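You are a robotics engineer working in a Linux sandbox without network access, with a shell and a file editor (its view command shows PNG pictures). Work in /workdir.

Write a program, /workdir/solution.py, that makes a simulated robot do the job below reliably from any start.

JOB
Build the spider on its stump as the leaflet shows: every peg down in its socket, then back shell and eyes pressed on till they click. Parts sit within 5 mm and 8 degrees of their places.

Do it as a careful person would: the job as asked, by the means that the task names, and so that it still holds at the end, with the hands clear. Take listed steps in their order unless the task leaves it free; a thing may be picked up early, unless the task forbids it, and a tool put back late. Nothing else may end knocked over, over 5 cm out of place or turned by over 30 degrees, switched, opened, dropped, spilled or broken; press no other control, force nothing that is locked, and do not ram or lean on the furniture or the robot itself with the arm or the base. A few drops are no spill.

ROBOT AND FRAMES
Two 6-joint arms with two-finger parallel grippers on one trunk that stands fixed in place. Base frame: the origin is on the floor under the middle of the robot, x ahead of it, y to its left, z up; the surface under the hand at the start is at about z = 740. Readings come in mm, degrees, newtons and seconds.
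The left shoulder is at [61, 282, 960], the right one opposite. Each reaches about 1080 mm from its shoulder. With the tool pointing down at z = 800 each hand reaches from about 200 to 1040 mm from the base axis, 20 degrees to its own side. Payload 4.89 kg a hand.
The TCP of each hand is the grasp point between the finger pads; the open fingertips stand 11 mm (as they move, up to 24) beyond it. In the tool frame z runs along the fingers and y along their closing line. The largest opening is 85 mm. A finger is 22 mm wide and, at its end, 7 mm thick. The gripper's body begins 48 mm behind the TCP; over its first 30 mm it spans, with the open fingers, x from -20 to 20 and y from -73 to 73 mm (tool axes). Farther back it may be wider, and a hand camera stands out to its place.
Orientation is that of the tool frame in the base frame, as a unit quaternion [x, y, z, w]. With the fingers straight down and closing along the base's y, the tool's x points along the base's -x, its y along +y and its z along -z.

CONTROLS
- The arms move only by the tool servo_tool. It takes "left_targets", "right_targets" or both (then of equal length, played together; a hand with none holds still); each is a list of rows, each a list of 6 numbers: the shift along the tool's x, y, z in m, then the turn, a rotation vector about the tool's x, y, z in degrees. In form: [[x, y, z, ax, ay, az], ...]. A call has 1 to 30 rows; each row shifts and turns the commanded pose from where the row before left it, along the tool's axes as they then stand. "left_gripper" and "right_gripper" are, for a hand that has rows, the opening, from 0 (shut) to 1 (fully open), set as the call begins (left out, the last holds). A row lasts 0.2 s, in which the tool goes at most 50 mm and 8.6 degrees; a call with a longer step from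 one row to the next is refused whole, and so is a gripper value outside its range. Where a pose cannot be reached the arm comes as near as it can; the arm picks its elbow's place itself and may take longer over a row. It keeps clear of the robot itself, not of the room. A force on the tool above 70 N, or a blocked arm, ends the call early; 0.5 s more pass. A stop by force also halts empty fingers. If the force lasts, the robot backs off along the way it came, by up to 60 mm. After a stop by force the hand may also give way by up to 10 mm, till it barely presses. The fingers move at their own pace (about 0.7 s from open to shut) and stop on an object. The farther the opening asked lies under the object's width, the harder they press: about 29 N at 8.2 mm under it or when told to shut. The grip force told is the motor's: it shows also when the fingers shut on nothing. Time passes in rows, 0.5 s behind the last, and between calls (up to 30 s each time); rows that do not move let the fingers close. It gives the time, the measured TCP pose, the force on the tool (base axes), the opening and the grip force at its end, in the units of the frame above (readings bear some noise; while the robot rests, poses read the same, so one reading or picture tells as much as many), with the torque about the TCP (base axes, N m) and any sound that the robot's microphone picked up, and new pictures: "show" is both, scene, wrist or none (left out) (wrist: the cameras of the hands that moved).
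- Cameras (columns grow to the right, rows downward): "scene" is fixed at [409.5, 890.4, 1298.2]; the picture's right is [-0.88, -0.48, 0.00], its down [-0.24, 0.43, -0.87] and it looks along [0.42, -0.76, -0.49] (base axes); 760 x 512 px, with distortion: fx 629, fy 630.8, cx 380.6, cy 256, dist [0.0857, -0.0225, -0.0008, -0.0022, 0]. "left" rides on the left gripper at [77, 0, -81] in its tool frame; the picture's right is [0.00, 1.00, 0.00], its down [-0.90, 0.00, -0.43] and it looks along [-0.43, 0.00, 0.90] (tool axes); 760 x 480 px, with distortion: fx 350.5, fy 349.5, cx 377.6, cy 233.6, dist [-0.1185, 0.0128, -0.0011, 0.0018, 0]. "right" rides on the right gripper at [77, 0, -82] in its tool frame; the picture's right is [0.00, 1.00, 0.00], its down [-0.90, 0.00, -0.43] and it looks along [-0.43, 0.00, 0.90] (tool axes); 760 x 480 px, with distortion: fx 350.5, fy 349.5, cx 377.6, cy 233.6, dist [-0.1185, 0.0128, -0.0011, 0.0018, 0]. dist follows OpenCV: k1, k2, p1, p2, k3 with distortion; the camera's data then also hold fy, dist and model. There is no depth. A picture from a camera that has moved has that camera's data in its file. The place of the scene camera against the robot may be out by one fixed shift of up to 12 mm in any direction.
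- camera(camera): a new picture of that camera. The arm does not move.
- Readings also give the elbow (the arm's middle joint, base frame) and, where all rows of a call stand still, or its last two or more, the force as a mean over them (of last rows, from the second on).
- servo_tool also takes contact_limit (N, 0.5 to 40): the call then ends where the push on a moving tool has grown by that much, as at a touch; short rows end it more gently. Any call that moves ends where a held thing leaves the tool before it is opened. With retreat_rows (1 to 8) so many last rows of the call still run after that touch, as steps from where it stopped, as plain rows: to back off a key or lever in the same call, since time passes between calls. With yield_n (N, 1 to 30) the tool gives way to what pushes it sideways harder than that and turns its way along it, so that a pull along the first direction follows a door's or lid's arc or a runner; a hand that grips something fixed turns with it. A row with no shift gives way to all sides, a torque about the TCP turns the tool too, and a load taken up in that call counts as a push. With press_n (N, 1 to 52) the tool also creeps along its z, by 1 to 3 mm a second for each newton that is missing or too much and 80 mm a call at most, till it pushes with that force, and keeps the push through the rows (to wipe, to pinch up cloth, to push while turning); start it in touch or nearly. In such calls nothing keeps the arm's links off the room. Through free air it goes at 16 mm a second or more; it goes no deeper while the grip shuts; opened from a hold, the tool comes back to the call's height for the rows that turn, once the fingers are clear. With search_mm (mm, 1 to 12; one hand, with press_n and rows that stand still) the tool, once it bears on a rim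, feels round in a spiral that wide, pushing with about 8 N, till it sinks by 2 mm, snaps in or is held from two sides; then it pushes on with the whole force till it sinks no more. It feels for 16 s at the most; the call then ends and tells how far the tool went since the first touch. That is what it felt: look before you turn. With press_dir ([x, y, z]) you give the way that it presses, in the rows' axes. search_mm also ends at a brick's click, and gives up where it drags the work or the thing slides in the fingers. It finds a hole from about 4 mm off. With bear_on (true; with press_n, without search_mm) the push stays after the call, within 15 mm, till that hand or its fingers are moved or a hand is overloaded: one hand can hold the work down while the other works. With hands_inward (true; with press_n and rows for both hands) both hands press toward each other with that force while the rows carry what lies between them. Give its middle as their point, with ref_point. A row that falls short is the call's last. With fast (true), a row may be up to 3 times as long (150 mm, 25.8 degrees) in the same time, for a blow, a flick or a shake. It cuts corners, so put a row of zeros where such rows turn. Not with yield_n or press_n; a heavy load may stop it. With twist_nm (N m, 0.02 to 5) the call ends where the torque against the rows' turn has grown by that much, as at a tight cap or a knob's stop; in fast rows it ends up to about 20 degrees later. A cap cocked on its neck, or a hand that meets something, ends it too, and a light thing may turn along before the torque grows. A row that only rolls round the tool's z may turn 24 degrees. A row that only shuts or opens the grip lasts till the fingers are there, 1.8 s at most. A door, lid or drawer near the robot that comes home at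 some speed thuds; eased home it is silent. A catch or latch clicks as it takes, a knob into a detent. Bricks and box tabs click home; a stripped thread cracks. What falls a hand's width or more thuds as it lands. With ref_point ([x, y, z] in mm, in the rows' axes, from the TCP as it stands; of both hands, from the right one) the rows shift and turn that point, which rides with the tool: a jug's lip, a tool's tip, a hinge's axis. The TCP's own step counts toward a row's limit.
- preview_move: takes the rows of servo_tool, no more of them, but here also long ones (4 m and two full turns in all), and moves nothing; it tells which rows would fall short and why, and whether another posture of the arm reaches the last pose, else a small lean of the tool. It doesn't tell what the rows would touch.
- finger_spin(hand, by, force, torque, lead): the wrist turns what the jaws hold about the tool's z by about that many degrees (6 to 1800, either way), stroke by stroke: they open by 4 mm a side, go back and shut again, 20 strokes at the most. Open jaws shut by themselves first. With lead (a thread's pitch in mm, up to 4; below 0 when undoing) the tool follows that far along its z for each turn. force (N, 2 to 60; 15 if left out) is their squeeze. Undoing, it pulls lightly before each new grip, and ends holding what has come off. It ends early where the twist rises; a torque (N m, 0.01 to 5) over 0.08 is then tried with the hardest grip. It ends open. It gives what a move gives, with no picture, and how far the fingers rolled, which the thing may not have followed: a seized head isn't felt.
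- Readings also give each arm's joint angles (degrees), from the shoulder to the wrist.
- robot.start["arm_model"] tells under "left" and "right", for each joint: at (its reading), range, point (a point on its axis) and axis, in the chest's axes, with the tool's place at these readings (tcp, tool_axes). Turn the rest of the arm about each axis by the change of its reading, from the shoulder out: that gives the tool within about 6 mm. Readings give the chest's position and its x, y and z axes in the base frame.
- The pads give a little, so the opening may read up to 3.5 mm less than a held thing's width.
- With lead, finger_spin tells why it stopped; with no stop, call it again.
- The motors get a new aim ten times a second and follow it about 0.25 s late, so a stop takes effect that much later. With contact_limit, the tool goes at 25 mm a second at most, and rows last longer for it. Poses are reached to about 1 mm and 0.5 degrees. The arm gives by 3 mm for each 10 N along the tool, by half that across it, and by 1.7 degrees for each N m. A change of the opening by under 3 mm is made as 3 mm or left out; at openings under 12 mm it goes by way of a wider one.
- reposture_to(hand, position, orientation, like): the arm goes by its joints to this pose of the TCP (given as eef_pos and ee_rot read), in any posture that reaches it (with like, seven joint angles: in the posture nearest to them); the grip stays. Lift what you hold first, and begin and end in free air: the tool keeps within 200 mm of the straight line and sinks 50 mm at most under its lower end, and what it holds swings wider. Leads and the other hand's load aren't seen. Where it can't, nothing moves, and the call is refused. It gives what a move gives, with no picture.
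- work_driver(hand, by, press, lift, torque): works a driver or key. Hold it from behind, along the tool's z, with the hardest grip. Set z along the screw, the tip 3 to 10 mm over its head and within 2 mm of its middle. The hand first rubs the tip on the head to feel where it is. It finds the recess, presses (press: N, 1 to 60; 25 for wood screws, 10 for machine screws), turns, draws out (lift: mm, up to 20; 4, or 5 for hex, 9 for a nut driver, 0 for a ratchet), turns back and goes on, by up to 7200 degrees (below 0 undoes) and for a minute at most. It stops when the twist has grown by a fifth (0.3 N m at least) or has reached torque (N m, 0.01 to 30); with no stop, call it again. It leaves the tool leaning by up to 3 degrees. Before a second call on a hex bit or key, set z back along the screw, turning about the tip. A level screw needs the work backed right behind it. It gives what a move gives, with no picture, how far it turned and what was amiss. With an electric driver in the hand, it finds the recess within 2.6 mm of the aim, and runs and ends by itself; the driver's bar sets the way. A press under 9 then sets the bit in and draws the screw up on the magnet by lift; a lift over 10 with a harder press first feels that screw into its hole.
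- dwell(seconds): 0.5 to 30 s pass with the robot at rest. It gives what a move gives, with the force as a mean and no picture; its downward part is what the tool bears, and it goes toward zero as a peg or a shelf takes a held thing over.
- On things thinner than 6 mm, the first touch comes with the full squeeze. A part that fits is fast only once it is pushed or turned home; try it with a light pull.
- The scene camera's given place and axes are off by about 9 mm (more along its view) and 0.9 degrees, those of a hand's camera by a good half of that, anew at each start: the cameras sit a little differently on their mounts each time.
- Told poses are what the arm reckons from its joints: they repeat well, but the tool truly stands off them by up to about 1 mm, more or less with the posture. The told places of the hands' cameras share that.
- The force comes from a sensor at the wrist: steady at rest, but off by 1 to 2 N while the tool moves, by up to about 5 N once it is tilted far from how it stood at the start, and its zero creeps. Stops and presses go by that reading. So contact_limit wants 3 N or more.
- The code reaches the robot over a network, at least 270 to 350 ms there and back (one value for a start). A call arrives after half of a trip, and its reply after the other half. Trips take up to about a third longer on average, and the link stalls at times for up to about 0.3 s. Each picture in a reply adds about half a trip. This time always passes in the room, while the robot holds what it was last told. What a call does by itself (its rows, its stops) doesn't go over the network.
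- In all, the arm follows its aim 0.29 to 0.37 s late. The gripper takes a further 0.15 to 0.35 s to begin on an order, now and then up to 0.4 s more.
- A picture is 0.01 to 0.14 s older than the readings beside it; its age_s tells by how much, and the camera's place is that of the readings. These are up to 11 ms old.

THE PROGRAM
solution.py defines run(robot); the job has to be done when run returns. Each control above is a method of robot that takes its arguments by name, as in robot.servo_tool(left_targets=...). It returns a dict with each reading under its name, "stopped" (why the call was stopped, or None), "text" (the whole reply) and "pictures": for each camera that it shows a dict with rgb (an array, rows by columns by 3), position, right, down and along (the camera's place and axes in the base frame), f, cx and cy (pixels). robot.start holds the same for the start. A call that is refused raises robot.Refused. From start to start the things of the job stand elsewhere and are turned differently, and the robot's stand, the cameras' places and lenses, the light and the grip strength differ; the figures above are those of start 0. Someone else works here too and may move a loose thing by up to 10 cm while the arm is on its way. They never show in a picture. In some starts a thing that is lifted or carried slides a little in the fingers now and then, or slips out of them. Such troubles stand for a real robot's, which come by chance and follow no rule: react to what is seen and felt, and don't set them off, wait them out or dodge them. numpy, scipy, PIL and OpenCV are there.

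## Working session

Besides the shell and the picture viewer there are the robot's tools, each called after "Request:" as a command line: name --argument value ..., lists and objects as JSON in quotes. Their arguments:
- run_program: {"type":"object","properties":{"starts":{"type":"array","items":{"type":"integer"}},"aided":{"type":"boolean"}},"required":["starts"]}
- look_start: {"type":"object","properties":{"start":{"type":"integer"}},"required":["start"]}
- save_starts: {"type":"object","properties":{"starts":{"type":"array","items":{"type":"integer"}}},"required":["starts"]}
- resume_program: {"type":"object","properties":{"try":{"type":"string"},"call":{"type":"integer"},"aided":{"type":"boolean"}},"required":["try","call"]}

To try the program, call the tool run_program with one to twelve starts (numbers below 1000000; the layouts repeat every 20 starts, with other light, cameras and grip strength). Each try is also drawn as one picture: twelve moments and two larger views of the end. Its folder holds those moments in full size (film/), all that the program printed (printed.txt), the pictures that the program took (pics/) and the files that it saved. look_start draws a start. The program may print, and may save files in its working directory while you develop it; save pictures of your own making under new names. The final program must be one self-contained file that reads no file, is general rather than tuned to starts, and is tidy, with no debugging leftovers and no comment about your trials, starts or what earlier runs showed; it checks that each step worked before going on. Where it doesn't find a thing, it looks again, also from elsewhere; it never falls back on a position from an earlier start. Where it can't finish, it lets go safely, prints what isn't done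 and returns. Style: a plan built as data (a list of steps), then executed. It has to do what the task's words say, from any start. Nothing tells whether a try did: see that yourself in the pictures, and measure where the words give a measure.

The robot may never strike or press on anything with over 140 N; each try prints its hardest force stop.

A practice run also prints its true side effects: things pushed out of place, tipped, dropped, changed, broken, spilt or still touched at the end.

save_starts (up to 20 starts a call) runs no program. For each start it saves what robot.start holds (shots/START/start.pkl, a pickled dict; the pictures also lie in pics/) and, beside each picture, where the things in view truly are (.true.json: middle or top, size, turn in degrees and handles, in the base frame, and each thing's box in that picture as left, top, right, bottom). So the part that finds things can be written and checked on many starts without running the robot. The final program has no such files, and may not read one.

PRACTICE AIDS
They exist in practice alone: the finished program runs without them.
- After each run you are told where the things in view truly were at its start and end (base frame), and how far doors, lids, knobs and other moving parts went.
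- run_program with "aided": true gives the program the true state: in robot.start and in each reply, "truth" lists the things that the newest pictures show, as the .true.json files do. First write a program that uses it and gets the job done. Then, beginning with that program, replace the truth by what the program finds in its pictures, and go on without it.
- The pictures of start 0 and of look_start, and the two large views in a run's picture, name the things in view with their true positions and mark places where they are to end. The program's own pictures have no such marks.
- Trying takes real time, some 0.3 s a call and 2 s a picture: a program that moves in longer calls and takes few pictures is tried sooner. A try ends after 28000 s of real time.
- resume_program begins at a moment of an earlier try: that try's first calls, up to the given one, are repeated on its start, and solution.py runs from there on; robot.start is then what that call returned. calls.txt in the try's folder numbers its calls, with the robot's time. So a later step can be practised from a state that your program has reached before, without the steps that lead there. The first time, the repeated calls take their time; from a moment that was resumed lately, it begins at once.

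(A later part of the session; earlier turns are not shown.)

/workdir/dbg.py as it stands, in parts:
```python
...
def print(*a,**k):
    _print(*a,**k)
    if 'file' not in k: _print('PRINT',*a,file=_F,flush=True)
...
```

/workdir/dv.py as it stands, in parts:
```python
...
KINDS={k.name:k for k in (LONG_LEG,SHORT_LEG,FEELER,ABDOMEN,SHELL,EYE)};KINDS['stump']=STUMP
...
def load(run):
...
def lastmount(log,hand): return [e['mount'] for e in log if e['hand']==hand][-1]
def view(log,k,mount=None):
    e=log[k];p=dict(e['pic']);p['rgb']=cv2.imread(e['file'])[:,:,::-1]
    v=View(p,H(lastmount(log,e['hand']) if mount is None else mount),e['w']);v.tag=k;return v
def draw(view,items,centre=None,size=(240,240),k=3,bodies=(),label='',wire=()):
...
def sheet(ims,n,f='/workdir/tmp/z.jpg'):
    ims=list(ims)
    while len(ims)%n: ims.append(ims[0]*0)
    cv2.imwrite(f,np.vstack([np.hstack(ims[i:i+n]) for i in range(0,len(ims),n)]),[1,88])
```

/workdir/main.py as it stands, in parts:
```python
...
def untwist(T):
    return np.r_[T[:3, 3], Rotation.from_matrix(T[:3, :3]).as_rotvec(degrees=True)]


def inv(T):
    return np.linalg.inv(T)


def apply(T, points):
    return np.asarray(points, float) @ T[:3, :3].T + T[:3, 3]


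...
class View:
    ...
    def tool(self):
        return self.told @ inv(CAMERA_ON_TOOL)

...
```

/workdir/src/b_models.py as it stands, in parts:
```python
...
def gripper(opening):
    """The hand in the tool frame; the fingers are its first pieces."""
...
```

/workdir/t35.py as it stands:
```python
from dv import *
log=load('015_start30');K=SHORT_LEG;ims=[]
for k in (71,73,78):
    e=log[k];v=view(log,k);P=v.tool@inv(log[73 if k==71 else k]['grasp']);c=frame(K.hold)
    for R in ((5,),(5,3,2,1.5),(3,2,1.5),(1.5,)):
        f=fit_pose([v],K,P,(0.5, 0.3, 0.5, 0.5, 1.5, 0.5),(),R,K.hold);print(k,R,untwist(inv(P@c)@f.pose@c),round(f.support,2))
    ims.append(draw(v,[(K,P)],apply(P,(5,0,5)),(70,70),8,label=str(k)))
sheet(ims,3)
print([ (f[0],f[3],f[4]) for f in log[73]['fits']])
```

```bash
cd /workdir; python3 t35.py; grep -n "HELD\|CHOICE\|PRINT" runs/015_start30/dev.txt | sed -n 14,50p | cut -c1-170
```

```text
71 (5,) [ 0.54  0.34  0.5   0.34 -1.96  0.13] 0.66
71 (5, 3, 2, 1.5) [ 0.52  0.28  0.33  0.26 -2.27 -0.07] 0.68
71 (3, 2, 1.5) [-0.06  0.2   0.    0.19  0.57 -0.2 ] 0.57
71 (1.5,) [-0.06  0.19  0.01  0.18  0.57 -0.2 ] 0.57
73 (5,) [-0.36  0.45  0.56  0.37 -2.5   0.15] 0.6
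73 (5, 3, 2, 1.5) [ 0.25  0.35  0.33  0.33 -2.46 -0.22] 0.59
73 (3, 2, 1.5) [-0.03  0.26  0.08  0.25  0.94 -0.28] 0.57
73 (1.5,) [-0.1   0.25  0.04  0.22  0.82 -0.27] 0.56
78 (5,) [-0.47  0.01  0.52  0.08 -2.57  0.34] 0.56
78 (5, 3, 2, 1.5) [ 0.22  0.06  0.29  0.08 -2.5   0.13] 0.53
78 (3, 2, 1.5) [-0.13 -0.04 -0.04 -0.05  0.67  0.07] 0.52
78 (1.5,) [-0.11 -0.03 -0.02 -0.04  0.73  0.06] 0.51
[('short leg', np.float64(0.5904761904761905), 'sight<place_peg'), ('stump', np.float64(0.9123711340206185), 'sight<place_peg')]
188:   HELD examine long leg 53 [0.0, -0.0, 0.0, -0.0, -0.0, -0.0] 0.34
189:PRINT Trying again: the long leg is not to be seen in the fingers.
201:CHOICE long leg [666.61, -309.59, 795.29] tilt 15 cost 1.68 ('right', 10.8, 'lean', 8, 'goal', [802.0, 6.0, 783.0], 0, '') 0
209:   HELD sight long leg 64 [0.05, -0.04, 0.11, 0.06, 0.19, 0.03] 0.61
228:CHOICE short leg [812.23, 251.45, 810.45] tilt 0 cost 3.19 ('left', 10.8, 'lean', 8, 'goal', [833.0, 54.0, 783.0], 0, '') 1
237:   HELD sight short leg 69 [0.2, 0.05, 0.2, -0.07, 0.34, -0.11] 0.82
245:   HELD sight short leg 70 [-0.94, 0.22, -0.72, 0.21, 2.35, -0.13] 0.83
253:   HELD examine short leg 72 [1.88, -0.13, -6.56, -0.34, -1.12, 0.03] 0.77
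257:   HELD sight short leg 73 [0.25, 0.35, 0.33, 0.33, -2.46, -0.22] 0.59
275:   HELD sight short leg 75 [0.01, 0.05, 0.1, 0.06, 0.53, -0.04] 0.56
283:   HELD examine short leg 77 [-0.38, -0.02, -0.43, -0.22, 2.46, -0.24] 0.81
287:   HELD sight short leg 78 [0.22, 0.06, 0.29, 0.08, -2.5, 0.13] 0.53
305:   HELD sight short leg 80 [-0.07, -0.02, 0.01, 0.03, 0.29, 0.04] 0.61
323:   HELD sight short leg 82 [-0.29, 0.01, -0.16, 0.05, 2.23, -0.02] 0.56
331:   HELD examine short leg 84 [0.03, -0.17, 0.26, -0.65, 3.47, 0.25] 0.77
335:   HELD sight short leg 85 [0.36, 0.2, 0.32, 0.14, 1.1, 0.0] 0.55
347:   HELD sight short leg 86 [0.25, 0.08, 0.33, 0.03, 1.49, -0.07] 0.61
357:   HELD sight short leg 87 [0.31, -0.02, 0.34, 0.06, 0.75, -0.03] 0.7
367:   HELD sight short leg 88 [0.1, -0.03, 0.17, 0.09, 0.32, 0.02] 0.7
375:   HELD examine short leg 90 [-0.91, -0.02, -1.09, -0.11, -0.75, 0.04] 0.75
379:   HELD sight short leg 91 [0.32, 0.06, 0.32, 0.03, -0.36, -0.02] 0.61
391:   HELD sight short leg 92 [0.16, 0.01, 0.22, -0.02, 1.43, -0.06] 0.58
399:   HELD examine short leg 94 [-0.37, -0.03, -2.24, -0.19, 0.35, -0.13] 0.79
403:   HELD sight short leg 95 [-0.28, 0.08, -0.11, 0.04, 1.06, -0.07] 0.61
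415:   HELD sight short leg 96 [-0.04, 0.01, 0.02, -0.04, 0.01, 0.01] 0.66
426:   HELD sight short leg 97 [-0.06, -0.01, 0.08, -0.03, 0.15, -0.07] 0.63
437:   HELD sight short leg 98 [-0.15, -0.01, 0.03, -0.01, 0.04, -0.1] 0.63
445:PRINT Trying again: the short leg would not go into its socket.
457:CHOICE short leg [679.86, 253.22, 746.45] tilt 88 cost 11.62 ('left', 18.5, 'lean', 90, 'goal', [579.0, 4.0, 931.0], 46, 'pass') 2
460:CHOICE short leg [679.79, 253.09, 746.57] tilt 88 cost 11.62 ('left', 18.5, 'lean', 90, 'goal', [579.0, 4.0, 931.0], 46, 'pass') 1
463:CHOICE short leg [680.25, 260.42, 746.53] tilt 88 cost 11.62 ('left', 18.5, 'lean', 90, 'goal', [579.0, 4.0, 931.0], 46, 'pass') 1
466:CHOICE short leg [680.17, 260.24, 746.53] tilt 88 cost 11.61 ('left', 18.5, 'lean', 90, 'goal', [579.0, 4.0, 931.0], 46, 'pass') 1
469:CHOICE short leg [680.45, 269.29, 746.57] tilt 88 cost 11.62 ('left', 18.5, 'lean', 90, 'goal', [579.0, 4.0, 931.0], 46, 'pass') 1
472:PRINT Trying again: the short leg could not be taken.
473:CHOICE short leg [680.62, 268.85, 746.55] tilt 88 cost 11.62 ('left', 18.5, 'lean', 90, 'goal', [579.0, 4.0, 931.0], 46, 'pass') 1
487:CHOICE short leg [680.57, 278.71, 746.24] tilt 89 cost 11.6 ('left', 18.5, 'lean', 90, 'goal', [579.0, 4.0, 931.0], 46, 'pass') 1
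490:CHOICE short leg [680.5, 278.61, 746.27] tilt 89 cost 11.59 ('left', 18.5, 'lean', 90, 'goal', [579.0, 4.0, 931.0], 46, 'pass') 1
```

View /workdir/tmp/z.jpg

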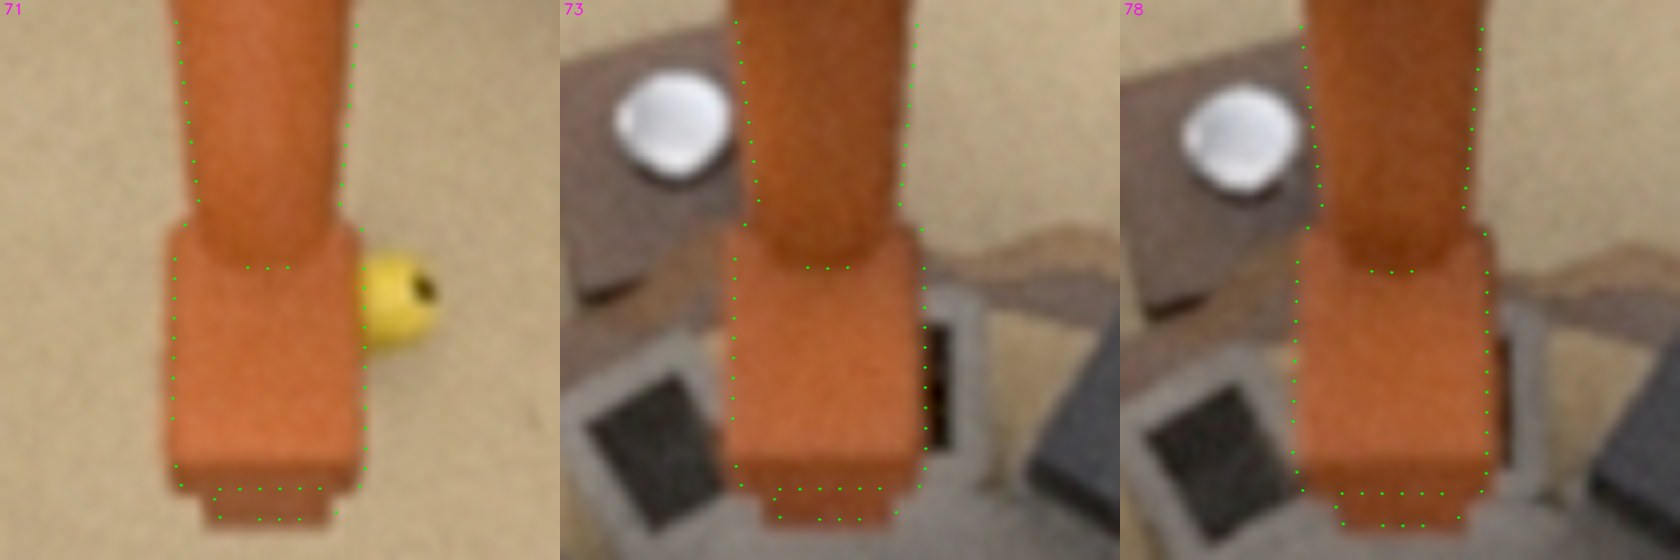

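```bash
cd /workdir; sed -n 228,335p runs/015_start30/dev.txt | cut -c1-175
```

```text
CHOICE short leg [812.23, 251.45, 810.45] tilt 0 cost 3.19 ('left', 10.8, 'lean', 8, 'goal', [833.0, 54.0, 783.0], 0, '') 1
[67] call 232 take<take left 595.6 [821.7, 257.6, 856.1] w 24.4
   fit locate<take short leg [67] d [0.17, 0.3, -0.09, 0.28, 1.02, -0.07] s 0.85 at [779.5, 251.7, 782.3]
   fit locate<take short leg [67] d [-0.56, 0.26, -0.1, 0.28, 1.02, -0.07] s 0.85 at [779.5, 251.7, 782.3]
[68] call 237 take<take left 603.6 [812.8, 252.0, 812.7] w 10.8
   fit take<take short leg [68] d [-0.06, 0.06, 0.01, -0.09, 0.01, 0.45] s 0.77 at [779.4, 251.7, 782.3]
[69] call 240 sight<place_peg left 611.5 [834.6, 71.2, 853.8] w 10.8
   fit sight<place_peg short leg [69] d [0.03, 0.08, 0.39, -0.07, 0.34, -0.11] s 0.82 at [825.4, 39.5, 823.4]
   fit sight<place_peg stump [69] d [-0.06, 0.01, -0.05, -0.0, -0.0, 0.0] s 0.92 at [823.9, 26.5, 782.6]
   HELD sight short leg 69 [0.2, 0.05, 0.2, -0.07, 0.34, -0.11] 0.82
      probe<place_peg [839.8, 89.9, 827.1] [0.8, -0.5, 0.4] 10.8
      probe<place_peg [839.8, 89.8, 827.1] [0.8, -0.5, 0.2] 10.8
      probe<place_peg [840.8, 88.5, 825.0] [1.2, -0.1, 0.7] 10.8
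      probe<place_peg [840.7, 88.4, 824.0] [1.2, -1.2, 2.7] 10.8
[70] call 247 sight<place_peg left 625.3 [835.4, 69.2, 853.2] w 10.8
   fit sight<place_peg short leg [70] d [-2.06, 0.39, 0.66, 0.21, 2.35, -0.13] s 0.83 at [825.5, 36.0, 823.0]
   fit sight<place_peg stump [70] d [-0.06, -0.3, -0.08, -0.0, -0.0, 0.01] s 0.9 at [823.9, 26.2, 782.6]
   HELD sight short leg 70 [-0.94, 0.22, -0.72, 0.21, 2.35, -0.13] 0.83
[71] call 250 examine<inspect left 637.4 [591.7, -4.8, 955.2] w 10.8
[72] call 251 examine<inspect right 638.7 [589.1, -19.8, 1059.8] w 85.2
   fit examine<inspect pads [72] d [1.47, 0.2, -4.65, 0.0, -0.0, 0.0] s 0.88 at [590.7, -1.2, 958.4]
   fit examine<inspect short leg [71, 72] d [2.38, -0.07, -7.26, -0.11, -1.22, -0.0] s 0.74 at [560.6, -32.1, 927.6]
   fit examine<inspect short leg [71, 72] d [-3.16, -0.09, 1.03, -0.12, 6.43, 0.05] s 0.75 at [560.6, -32.0, 927.5]
   fit examine<inspect short leg [71, 72] d [-1.88, 0.11, 2.68, 0.08, -3.34, -0.09] s 0.77 at [560.6, -32.2, 927.9]
   fit examine<inspect short leg [71, 72] d [-0.74, -0.04, -6.83, 0.01, -5.18, 0.08] s 0.56 at [560.8, -32.3, 928.6]
   HELD examine short leg 72 [1.88, -0.13, -6.56, -0.34, -1.12, 0.03] 0.77
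[73] call 255 sight<place_peg left 651.5 [834.1, 75.2, 858.4] w 10.8
   fit sight<place_peg short leg [73] d [1.48, 0.64, -1.06, 0.33, -2.46, -0.22] s 0.59 at [825.2, 46.1, 819.3]
   fit sight<place_peg stump [73] d [0.02, -0.09, -0.02, -0.0, -0.0, 0.02] s 0.91 at [824.0, 26.4, 782.6]
   HELD sight short leg 73 [0.25, 0.35, 0.33, 0.33, -2.46, -0.22] 0.59
      probe<place_peg [839.5, 93.7, 831.5] [1.5, -0.2, 0.5] 10.8
      probe<place_peg [841.7, 85.9, 834.2] [1.3, 0.0, 0.3] 10.8
      probe<place_peg [841.7, 86.0, 834.2] [1.2, 0.1, -0.1] 10.8
      probe<place_peg [841.6, 86.3, 831.2] [1.6, 0.9, 0.1] 10.8
      probe<place_peg [841.5, 86.5, 830.0] [1.5, 0.4, -0.1] 10.8
      probe<place_peg [841.6, 86.3, 829.1] [1.7, 0.2, 0.0] 10.8
      probe<place_peg [841.6, 86.4, 827.1] [1.5, 0.0, -0.2] 10.8
      probe<place_peg [841.5, 86.3, 825.1] [1.7, 0.1, 0.7] 10.8
      probe<place_peg [842.1, 86.5, 824.5] [1.2, 0.7, 4.6] 10.8
      probe<place_peg [842.1, 86.4, 824.4] [1.3, 0.3, 4.3] 10.8
[74] call 265 probe<place_peg left 669.3 [841.7, 86.3, 824.1] w 10.8
   fit seated<probe short leg [74] d [0.99, -0.0, 1.51, 0.18, -1.78, 0.17] s 0.65 at [832.6, 56.2, 784.1]
   fit seated<probe short leg [74] d [-0.63, -0.35, 2.15, -0.06, -0.87, 0.33] s 0.81 at [832.5, 54.7, 790.8]
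   fit seated<probe short leg [74] d [-0.83, -0.42, -2.09, -0.44, -3.35, 0.32] s 0.84 at [832.4, 54.1, 792.1]
[75] call 268 sight<place_peg left 675.4 [836.5, 68.4, 861.1] w 10.8
   fit sight<place_peg short leg [75] d [-0.25, 0.1, 0.4, 0.06, 0.53, -0.04] s 0.56 at [827.4, 37.5, 823.7]
   fit sight<place_peg stump [75] d [-0.16, -0.2, -0.03, -0.0, -0.0, 0.04] s 0.85 at [823.8, 26.3, 782.6]
   HELD sight short leg 75 [0.01, 0.05, 0.1, 0.06, 0.53, -0.04] 0.56
[76] call 271 examine<inspect left 686.4 [590.6, -0.1, 960.4] w 10.8
[77] call 272 examine<inspect right 687.8 [589.4, -19.8, 1060.9] w 85.2
   fit examine<inspect pads [77] d [1.41, 0.27, -4.85, 0.0, 0.0, 0.0] s 0.9 at [589.9, 3.7, 963.7]
   fit examine<inspect short leg [76, 77] d [-1.56, 0.02, 1.02, -0.22, 2.46, -0.24] s 0.81 at [557.3, -25.8, 934.2]
   fit examine<inspect short leg [76, 77] d [-4.14, -0.04, 2.48, -0.05, 7.25, 0.03] s 0.81 at [557.3, -25.8, 934.2]
   fit examine<inspect short leg [76, 77] d [-1.33, 0.01, -1.84, 0.76, 7.37, 0.68] s 0.8 at [557.2, -26.0, 934.4]
   fit examine<inspect short leg [76, 77] d [0.39, -0.04, -2.54, -0.04, 0.54, 0.01] s 0.12 at [548.2, -13.5, 944.7]
   HELD examine short leg 77 [-0.38, -0.02, -0.43, -0.22, 2.46, -0.24] 0.81
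[78] call 276 sight<place_peg left 700.6 [834.8, 74.8, 858.9] w 10.8
   fit sight<place_peg short leg [78] d [1.47, 0.03, -1.12, 0.08, -2.5, 0.13] s 0.53 at [826.2, 45.7, 819.7]
   fit sight<place_peg stump [78] d [-0.06, -0.11, -0.01, -0.0, 0.0, 0.02] s 0.92 at [823.9, 26.4, 782.6]
   HELD sight short leg 78 [0.22, 0.06, 0.29, 0.08, -2.5, 0.13] 0.53
      probe<place_peg [839.5, 93.4, 831.7] [1.5, 0.1, 0.5] 10.8
      probe<place_peg [842.0, 86.9, 833.7] [0.8, 0.0, -0.6] 10.8
      probe<place_peg [842.0, 86.9, 833.8] [1.0, 0.1, -0.5] 10.8
      probe<place_peg [841.9, 86.6, 832.1] [1.0, 0.5, -0.1] 10.8
      probe<place_peg [841.8, 86.2, 830.0] [0.8, 0.2, 0.6] 10.8
      probe<place_peg [842.0, 86.1, 829.1] [0.7, -0.1, 0.5] 10.8
      probe<place_peg [842.0, 86.3, 827.2] [1.2, -0.2, 0.2] 10.8
      probe<place_peg [842.0, 86.2, 825.0] [1.2, 0.4, 1.0] 10.8
      probe<place_peg [842.2, 86.4, 824.0] [0.7, 1.0, 5.1] 10.8
      probe<place_peg [842.3, 86.4, 823.9] [1.1, 0.9, 4.5] 10.8
[79] call 286 probe<place_peg left 718.2 [842.1, 86.0, 824.0] w 10.8
   fit seated<probe short leg [79] d [0.98, -0.4, 1.55, -0.19, -1.27, -0.14] s 0.62 at [832.9, 56.1, 784.2]
   fit seated<probe short leg [79] d [-0.76, -0.68, 2.02, -0.04, -0.65, -0.06] s 0.87 at [832.7, 54.5, 790.7]
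   fit seated<probe short leg [79] d [-0.92, -0.78, -2.26, -0.4, -3.11, -0.04] s 0.87 at [832.7, 53.9, 792.0]
[80] call 289 sight<place_peg left 724.4 [836.6, 68.3, 860.8] w 10.8
   fit sight<place_peg short leg [80] d [-0.21, -0.03, 0.18, 0.03, 0.29, 0.04] s 0.61 at [827.2, 37.3, 823.2]
   fit sight<place_peg stump [80] d [0.02, -0.17, -0.02, -0.0, 0.0, 0.01] s 0.87 at [824.0, 26.3, 782.6]
   HELD sight short leg 80 [-0.07, -0.02, 0.01, 0.03, 0.29, 0.04] 0.61
      probe<place_peg [841.6, 87.1, 833.8] [1.3, 0.3, 1.2] 10.8
      probe<place_peg [841.7, 87.1, 833.9] [1.2, 0.1, 1.1] 10.8
      probe<place_peg [841.8, 86.9, 831.8] [0.9, 0.2, 0.0] 10.8
      probe<place_peg [841.5, 86.7, 830.8] [0.5, 0.0, -0.3] 10.8
      probe<place_peg [841.7, 87.0, 829.7] [1.2, -0.3, 0.3] 10.8
      probe<place_peg [841.8, 87.0, 827.8] [1.1, 0.2, 0.5] 10.8
      probe<place_peg [842.5, 87.3, 825.0] [0.5, 0.0, 0.5] 10.8
      probe<place_peg [842.9, 87.2, 824.1] [1.1, 0.4, 3.2] 10.8
      probe<place_peg [842.8, 88.1, 822.4] [2.2, 2.0, 5.0] 10.8
      probe<place_peg [842.7, 87.9, 822.3] [1.9, 1.6, 4.7] 10.8
[81] call 299 probe<place_peg left 742.2 [842.7, 88.1, 822.3] w 10.8
   fit seated<probe short leg [81] d [0.77, -0.23, 1.19, 0.16, 0.01, -0.14] s 0.62 at [833.0, 56.5, 783.8]
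   fit seated<probe short leg [81] d [-0.2, -0.6, 2.12, -0.1, 1.51, 0.03] s 0.86 at [833.1, 55.6, 790.7]
   fit seated<probe short leg [81] d [-0.15, -0.64, -2.42, -0.08, -0.99, 0.04] s 0.88 at [833.0, 55.2, 791.7]
[82] call 302 sight<place_peg left 748.3 [836.5, 67.7, 860.3] w 10.8
   fit sight<place_peg short leg [82] d [-1.35, 0.04, 1.14, 0.05, 2.23, -0.02] s 0.56 at [826.9, 35.8, 823.5]
   fit sight<place_peg stump [82] d [0.01, -0.21, -0.03, 0.0, -0.0, 0.02] s 0.85 at [824.0, 26.3, 782.6]
   HELD sight short leg 82 [-0.29, 0.01, -0.16, 0.05, 2.23, -0.02] 0.56
[83] call 305 examine<inspect left 759.4 [590.9, -1.8, 959.2] w 10.8
[84] call 306 examine<inspect right 760.7 [589.5, -19.8, 1061.4] w 85.2
   fit examine<inspect pads [84] d [1.37, 0.18, -4.46, 0.0, 0.0, 0.0] s 0.93 at [590.0, 1.6, 962.3]
   fit examine<inspect short leg [83, 84] d [-1.66, -0.14, 2.17, -0.2, 3.27, 0.03] s 0.75 at [557.5, -27.1, 933.5]
   fit examine<inspect short leg [83, 84] d [0.4, -0.31, -1.47, -0.29, -3.55, 0.23] s 0.75 at [557.6, -26.9, 933.3]
   fit examine<inspect short leg [83, 84] d [0.15, 0.02, -0.65, -0.28, -3.16, -0.34] s 0.77 at [557.6, -27.3, 933.9]
   fit examine<inspect short leg [83, 84] d [-0.62, 0.25, 0.54, -0.02, -2.96, -0.48] s 0.76 at [557.7, -27.9, 934.7]
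   HELD examine short leg 84 [0.03, -0.17, 0.26, -0.65, 3.47, 0.25] 0.77
[85] call 310 sight<place_peg left 773.5 [833.8, 73.0, 858.6] w 10.8
   fit sight<place_peg short leg [85] d [-0.18, 0.26, 0.96, 0.14, 1.1, 0.0] s 0.55 at [824.6, 42.7, 822.0]
   fit sight<place_peg stump [85] d [-0.16, -0.16, 0.01, -0.0, 0.0, 0.03] s 0.94 at [823.8, 26.4, 782.6]
   HELD sight short leg 85 [0.36, 0.2, 0.32, 0.14, 1.1, 0.0] 0.55
```

```bash
cd /workdir; grep "pads" runs/01*/dev.txt | sed 's/   fit examine<//; s/runs\///; s/\/dev.txt//' | cut -c1-120 | awk 'NR%2==1' | head -50; cat > t36.py <<'E'
from dv import *
import sys
log=load(sys.argv[1]);ims=[]
for k in map(int,sys.argv[2:]):
    e=log[k];v=view(log,k);own=view(log,k-1);K=KINDS[log[k-1]['part']]
    pf=[x for x in e['fits'] if x[0]=='pads'][0];held=own.tool@inv(log[k-1]['grasp'])
    for T,l in ((pf[1],'told'),(pf[2],'fit')):
        ims.append(draw(v,[(own.gripper,T),(K,T@inv(pf[1])@held)],pf[1][:3,3],(200,200),4,label=f'{k} {l} {pf[3]:.2f}'))
sheet(ims,2)
E
python3 t36.py 015_start30 72
```

```text
015_start20:inspect pads [41] d [1.32, -0.25, -0.49, 0.0, -0.0, 0.0] s 0.94 at [587.8, 3.3, 954.5]
015_start21:inspect pads [47] d [0.91, -0.92, -1.97, -0.0, 0.0, 0.0] s 0.84 at [588.1, -4.4, 954.7]
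015_start23:inspect pads [81] d [-0.16, -0.24, -2.91, -0.0, -0.0, 0.0] s 0.84 at [591.3, -9.7, 959.1]
015_start23:inspect pads [90] d [-0.4, 0.02, -2.94, -0.0, -0.0, 0.0] s 0.87 at [590.5, -8.9, 959.4]
015_start30:inspect pads [53] d [1.27, -0.49, -3.14, -0.0, 0.0, -0.0] s 0.82 at [588.8, -4.9, 954.8]
015_start30:inspect pads [77] d [1.41, 0.27, -4.85, 0.0, 0.0, 0.0] s 0.9 at [589.9, 3.7, 963.7]
015_start30:inspect pads [90] d [1.69, 0.49, -2.68, 0.0, -0.0, 0.0] s 0.74 at [587.7, 0.2, 961.2]
015_start33:inspect pads [75] d [-0.71, -0.89, -3.19, -0.0, -0.0, 0.0] s 0.88 at [591.9, -4.7, 953.8]
015_start33:inspect pads [84] d [-0.37, 0.45, -3.48, -0.0, -0.0, 0.0] s 0.87 at [593.2, -7.2, 957.5]
015_start35:inspect pads [35] d [-1.2, 1.44, -0.29, -0.0, 0.0, -0.0] s 0.9 at [590.6, 3.6, 952.1]
015_start35:inspect pads [61] d [-1.13, 1.75, -0.4, -0.0, 0.0, -0.0] s 0.93 at [591.7, 3.9, 952.1]
```

View /workdir/tmp/z.jpg

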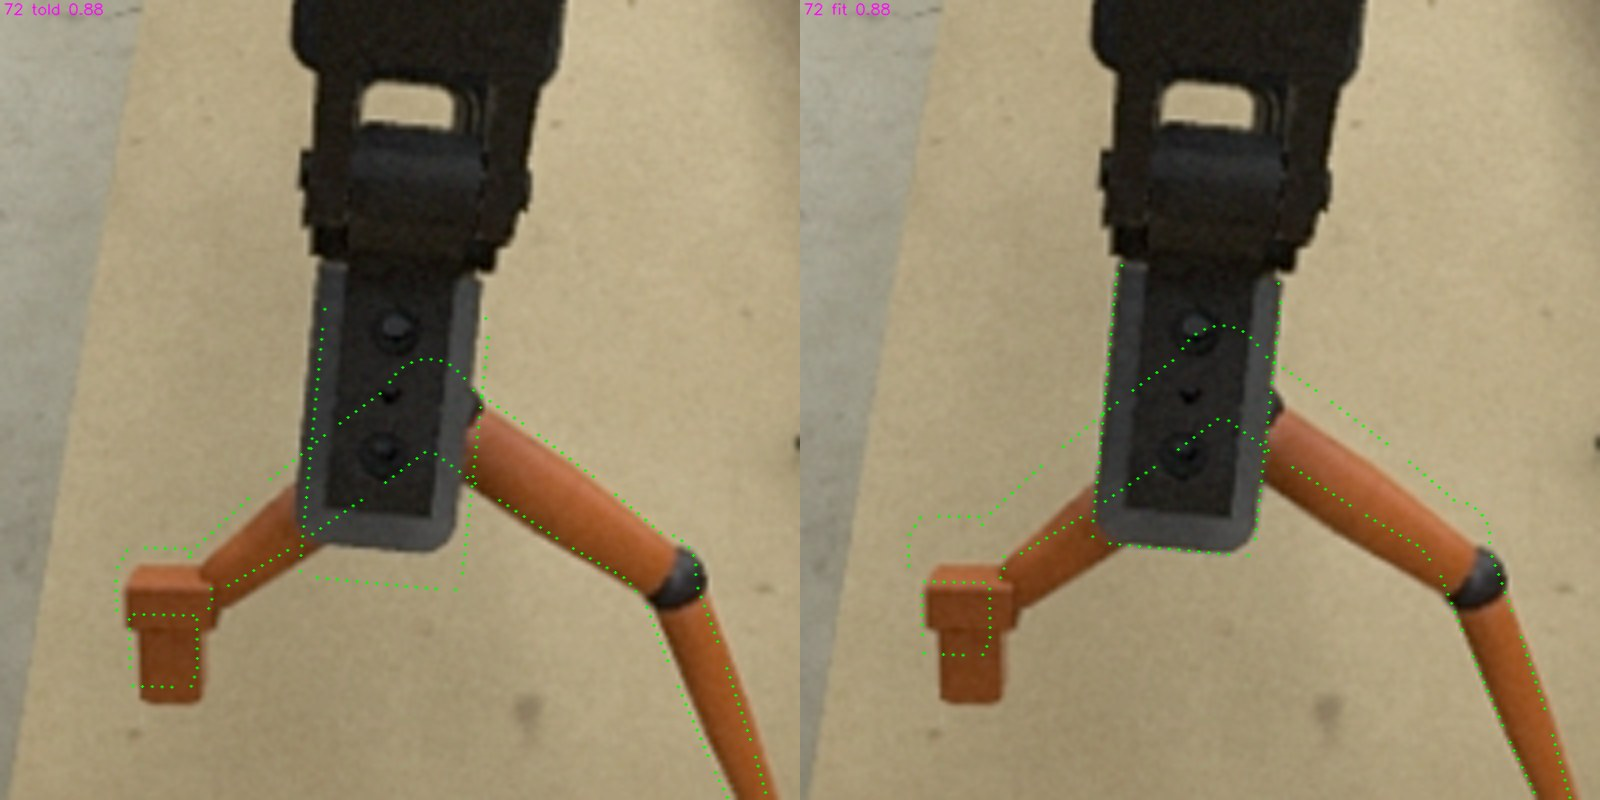

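```bash
cd /workdir; cat > t37.py <<'E'
from dv import *
import sys
log=load(sys.argv[1]);ims=[];ks=list(map(int,sys.argv[2:]))
K=KINDS[log[ks[1]]['part']];g=log[ks[1]]['grasp']
for k in ks:
    v=view(log,k);P=v.tool@inv(g)
    ims.append(draw(v,[(K,P)],apply(P,K.hold*.55),(80,170),5,label=f'{k} {log[k]["who"][:14]} {log[k]["w"]}'))
sheet(ims,len(ims))
E
python3 t37.py 015_start30 68 69 70 71
```

```text
(no output)
```

View /workdir/tmp/z.jpg

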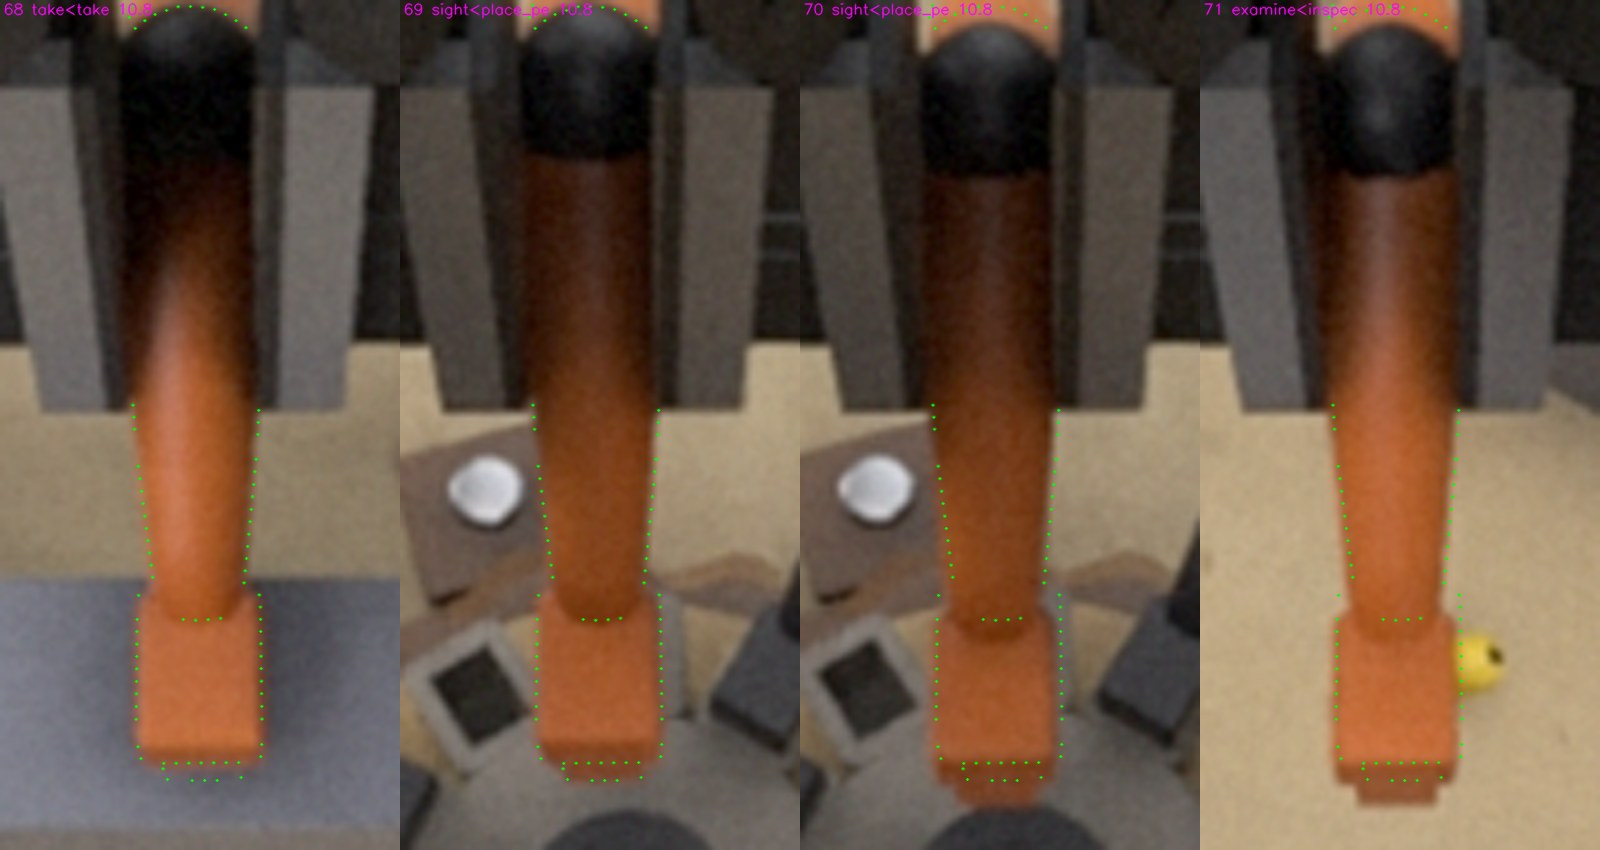

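```bash
cd /workdir; cat > t38.py <<'E'
from dv import *
ims=[]
for run,k in (('015_start30',52),('015_start30',71),('015_start23',80),('015_start33',74),('015_start35',34),('015_start35',60),('015_start20',40),('015_start21',46)):
    log=load(run);v=view(log,k);e=log[k];pf=[x for x in log[k+1]['fits'] if x[0]=='pads'][0]
    pads=v.gripper.pieces[:2]
    print(run,k,e['hand'],e['part'],e['w'],'mount',untwist(lastmount(log,e['hand'])),'other',untwist(lastmount(log,log[k+1]['hand'])),'pads',untwist(inv(pf[1])@pf[2])[:3])
    ims.append(draw(v,[],apply(v.tool,(11,0,14)),(100,100),4,label=f'{run} {k} {e["hand"]} {untwist(inv(pf[1])@pf[2])[2]:.1f}',wire=[(pads,v.tool)]))
sheet(ims,4)
E
python3 t38.py; python3 rep.py 015_start2[01] 015_start3[35] | cut -c1-420 | head -20
```

```text
015_start30 52 right long leg 10.8 mount [ 0.88  2.77 -2.1   0.22  0.39 -0.2 ] other [ -3.32  -5.94 -19.96  -0.16   0.27   0.33] pads [ 1.27 -0.49 -3.14]
015_start30 71 left short leg 10.8 mount [ -3.32  -5.94 -19.96  -0.16   0.27   0.33] other [ 0.88  2.77 -2.1   0.22  0.39 -0.2 ] pads [ 1.47  0.2  -4.65]
015_start23 80 right feeler 9.9 mount [ 0.48  1.71  6.48 -0.01  0.05  0.01] other [ 3.78  4.21 -7.99 -0.48 -0.01 -0.5 ] pads [-0.16 -0.24 -2.91]
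015_start33 74 right feeler 9.9 mount [-1.53 -1.81 -3.32  0.06 -0.04  0.16] other [-4.78 -3.1   0.   -0.1  -0.02 -0.04] pads [-0.71 -0.89 -3.19]
015_start35 34 left long leg 10.7 mount [ 1.28 -1.53  3.41  0.17  0.33 -0.12] other [ 1.43 -2.6  18.18  0.03  0.67 -0.09] pads [-1.2   1.44 -0.29]
015_start35 60 left short leg 10.7 mount [ 1.28 -1.53  3.41  0.17  0.33 -0.12] other [ 1.43 -2.6  18.18  0.03  0.67 -0.09] pads [-1.13  1.75 -0.4 ]
015_start20 40 left long leg 10.8 mount [-0.81 -3.19 -1.75 -0.03 -0.21 -0.7 ] other [ 1.2  -0.5  -2.08 -0.14  0.16  0.35] pads [ 1.32 -0.25 -0.49]
015_start21 46 right long leg 10.9 mount [ -0.28   3.54 -14.1   -0.48   0.2   -0.07] other [ 8.13 -2.87 15.6   0.24  0.14  0.38] pads [ 0.91 -0.92 -1.97]
== 015_start20 t 1021.2 plain 18 snaps 3 
     CHOICE eye [885.87, 6.4, 748.16] tilt 0 cost 2.0 (left, 14.9, lean, 15, goal, [670.0, -130.0, 740.0], 0, ) 3 lo37:0.72(0.2,-0.1,-0.7)n5 lo38:0.74(0.0,0.0,-0.4)n6 lo39:0.72(-0.1,-0.1,-0.1)n0 EX41:0.97(-1,-0,-5,-0,2,-0) lo42:0.76(0.4,0.2,-1.0)n5 ba91:0.00(-0.0,0.0,-0.0)n0 
     PRINT Trying again: the right arm fell short of its goal. | The spider is built.
== 015_start21 t 1118.7 plain 13 snaps 3 ab27:0.58(-0.1,0.0,-0.1)n10 lo32:0.74(-0.1,-0.0,-0.5)n7 lo35:0.75(-0.1,-0.1,-0.2)n0 EX37:0.73(0,-0,-1,0,1,0) lo43:0.68(0.2,0.1,-0.7)n5 lo44:0.72(0.2,0.1,-0.5)n5 lo45:0.70(0.1,0.0,-0.2)n0 EX47:0.98(-0,0,-1,0,2,0) lo48:0.78(0.3,0.1,-0.7)n5 sh69:0.84(-0.2,0.3,0.1)n4 sh75:0.74(0.3,0.4,0.4)n4 sh81:0.76(-0.2,0.2,0.2)n4 ba101:0.51(-0.1,-0.1,0.4)n1 ba102:0.53(-0.1,-0.1,0.2)n2 | The sp
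== 015_start33 t 1077.1 plain 13 snaps 3 fe71:0.70(-0.0,0.1,0.1)n5 fe72:0.73(-0.0,0.1,0.0)n5 fe73:0.78(-0.0,0.1,0.1)n0 EX75:0.72(-2,-0,-4,-0,-1,0) fe76:0.45(-0.0,0.0,0.0)n10 fe78:0.46(-0.0,0.0,0.0)n0 EX80:0.70(1,-0,-1,-0,1,0) fe81:0.38(-0.0,-0.0,0.0)n7 fe82:0.37(-0.0,-0.0,0.0)n0 EX84:0.76(0,-0,-0,-0,0,0) fe85:0.46(0.0,-0.0,0.0)n10 fe87:0.42(0.0,-0.0,0.0)n0 EX89:0.75(0,0,-0,-0,-0,-1) fe90:0.45(0.0,0.0,0.0)n10 | The sp
== 015_start35 t 980.9 plain 11 snaps 3 lo33:0.58(0.6,0.2,-1.9)n0 EX35:0.93(1,0,3,-0,4,0) lo41:0.56(0.6,0.2,-1.5)n0 EX43:0.80(1,-0,2,1,3,0) lo49:0.79(-0.7,-0.9,1.1)n10 sh59:0.47(-0.0,-0.0,-0.0)n0 EX61:0.78(-1,0,-4,0,0,0) sh62:0.62(-0.5,-0.8,1.9)n10 ey102:0.58(0.0,0.0,-0.2)n1 ey103:0.57(0.0,-0.0,-0.2)n1 | The spider is built.
```

View /workdir/tmp/z.jpg

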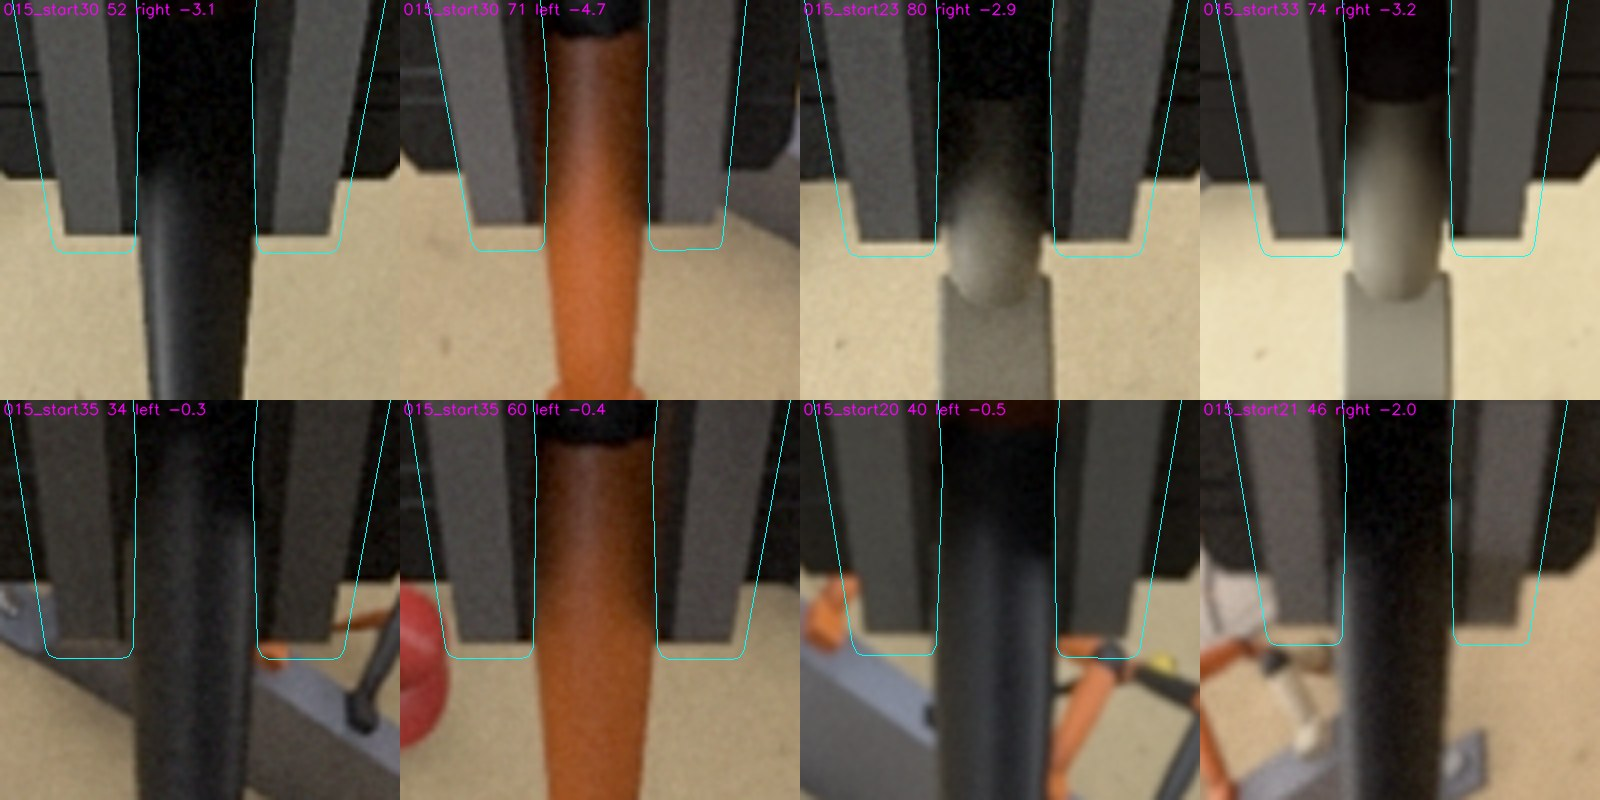

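```bash
cd /workdir; cat > t39.py <<'E'
from dv import *
ims=[]
for run,kind in (('015_start30','long leg'),('015_start35','long leg'),('015_start33','feeler'),('015_start23','feeler'),('015_start36','feeler'),('015_start22','short leg'),('015_start21','abdomen'),('015_start30','abdomen')):
    log=load(run);k=[i for i,e in enumerate(log) if e['part']==kind and 'sight' in e['who']][0];K=KINDS[kind]
    v=view(log,k);P=[f for f in log[k]['fits'] if f[0]==kind][0][2]
    ims.append(draw(v,[(K,P)],apply(P,K.hold*.7),(66,250),3,label=f'{run[-2:]} {k}'))
sheet(ims,8)
E
python3 t39.py
```

```text
(no output)
```

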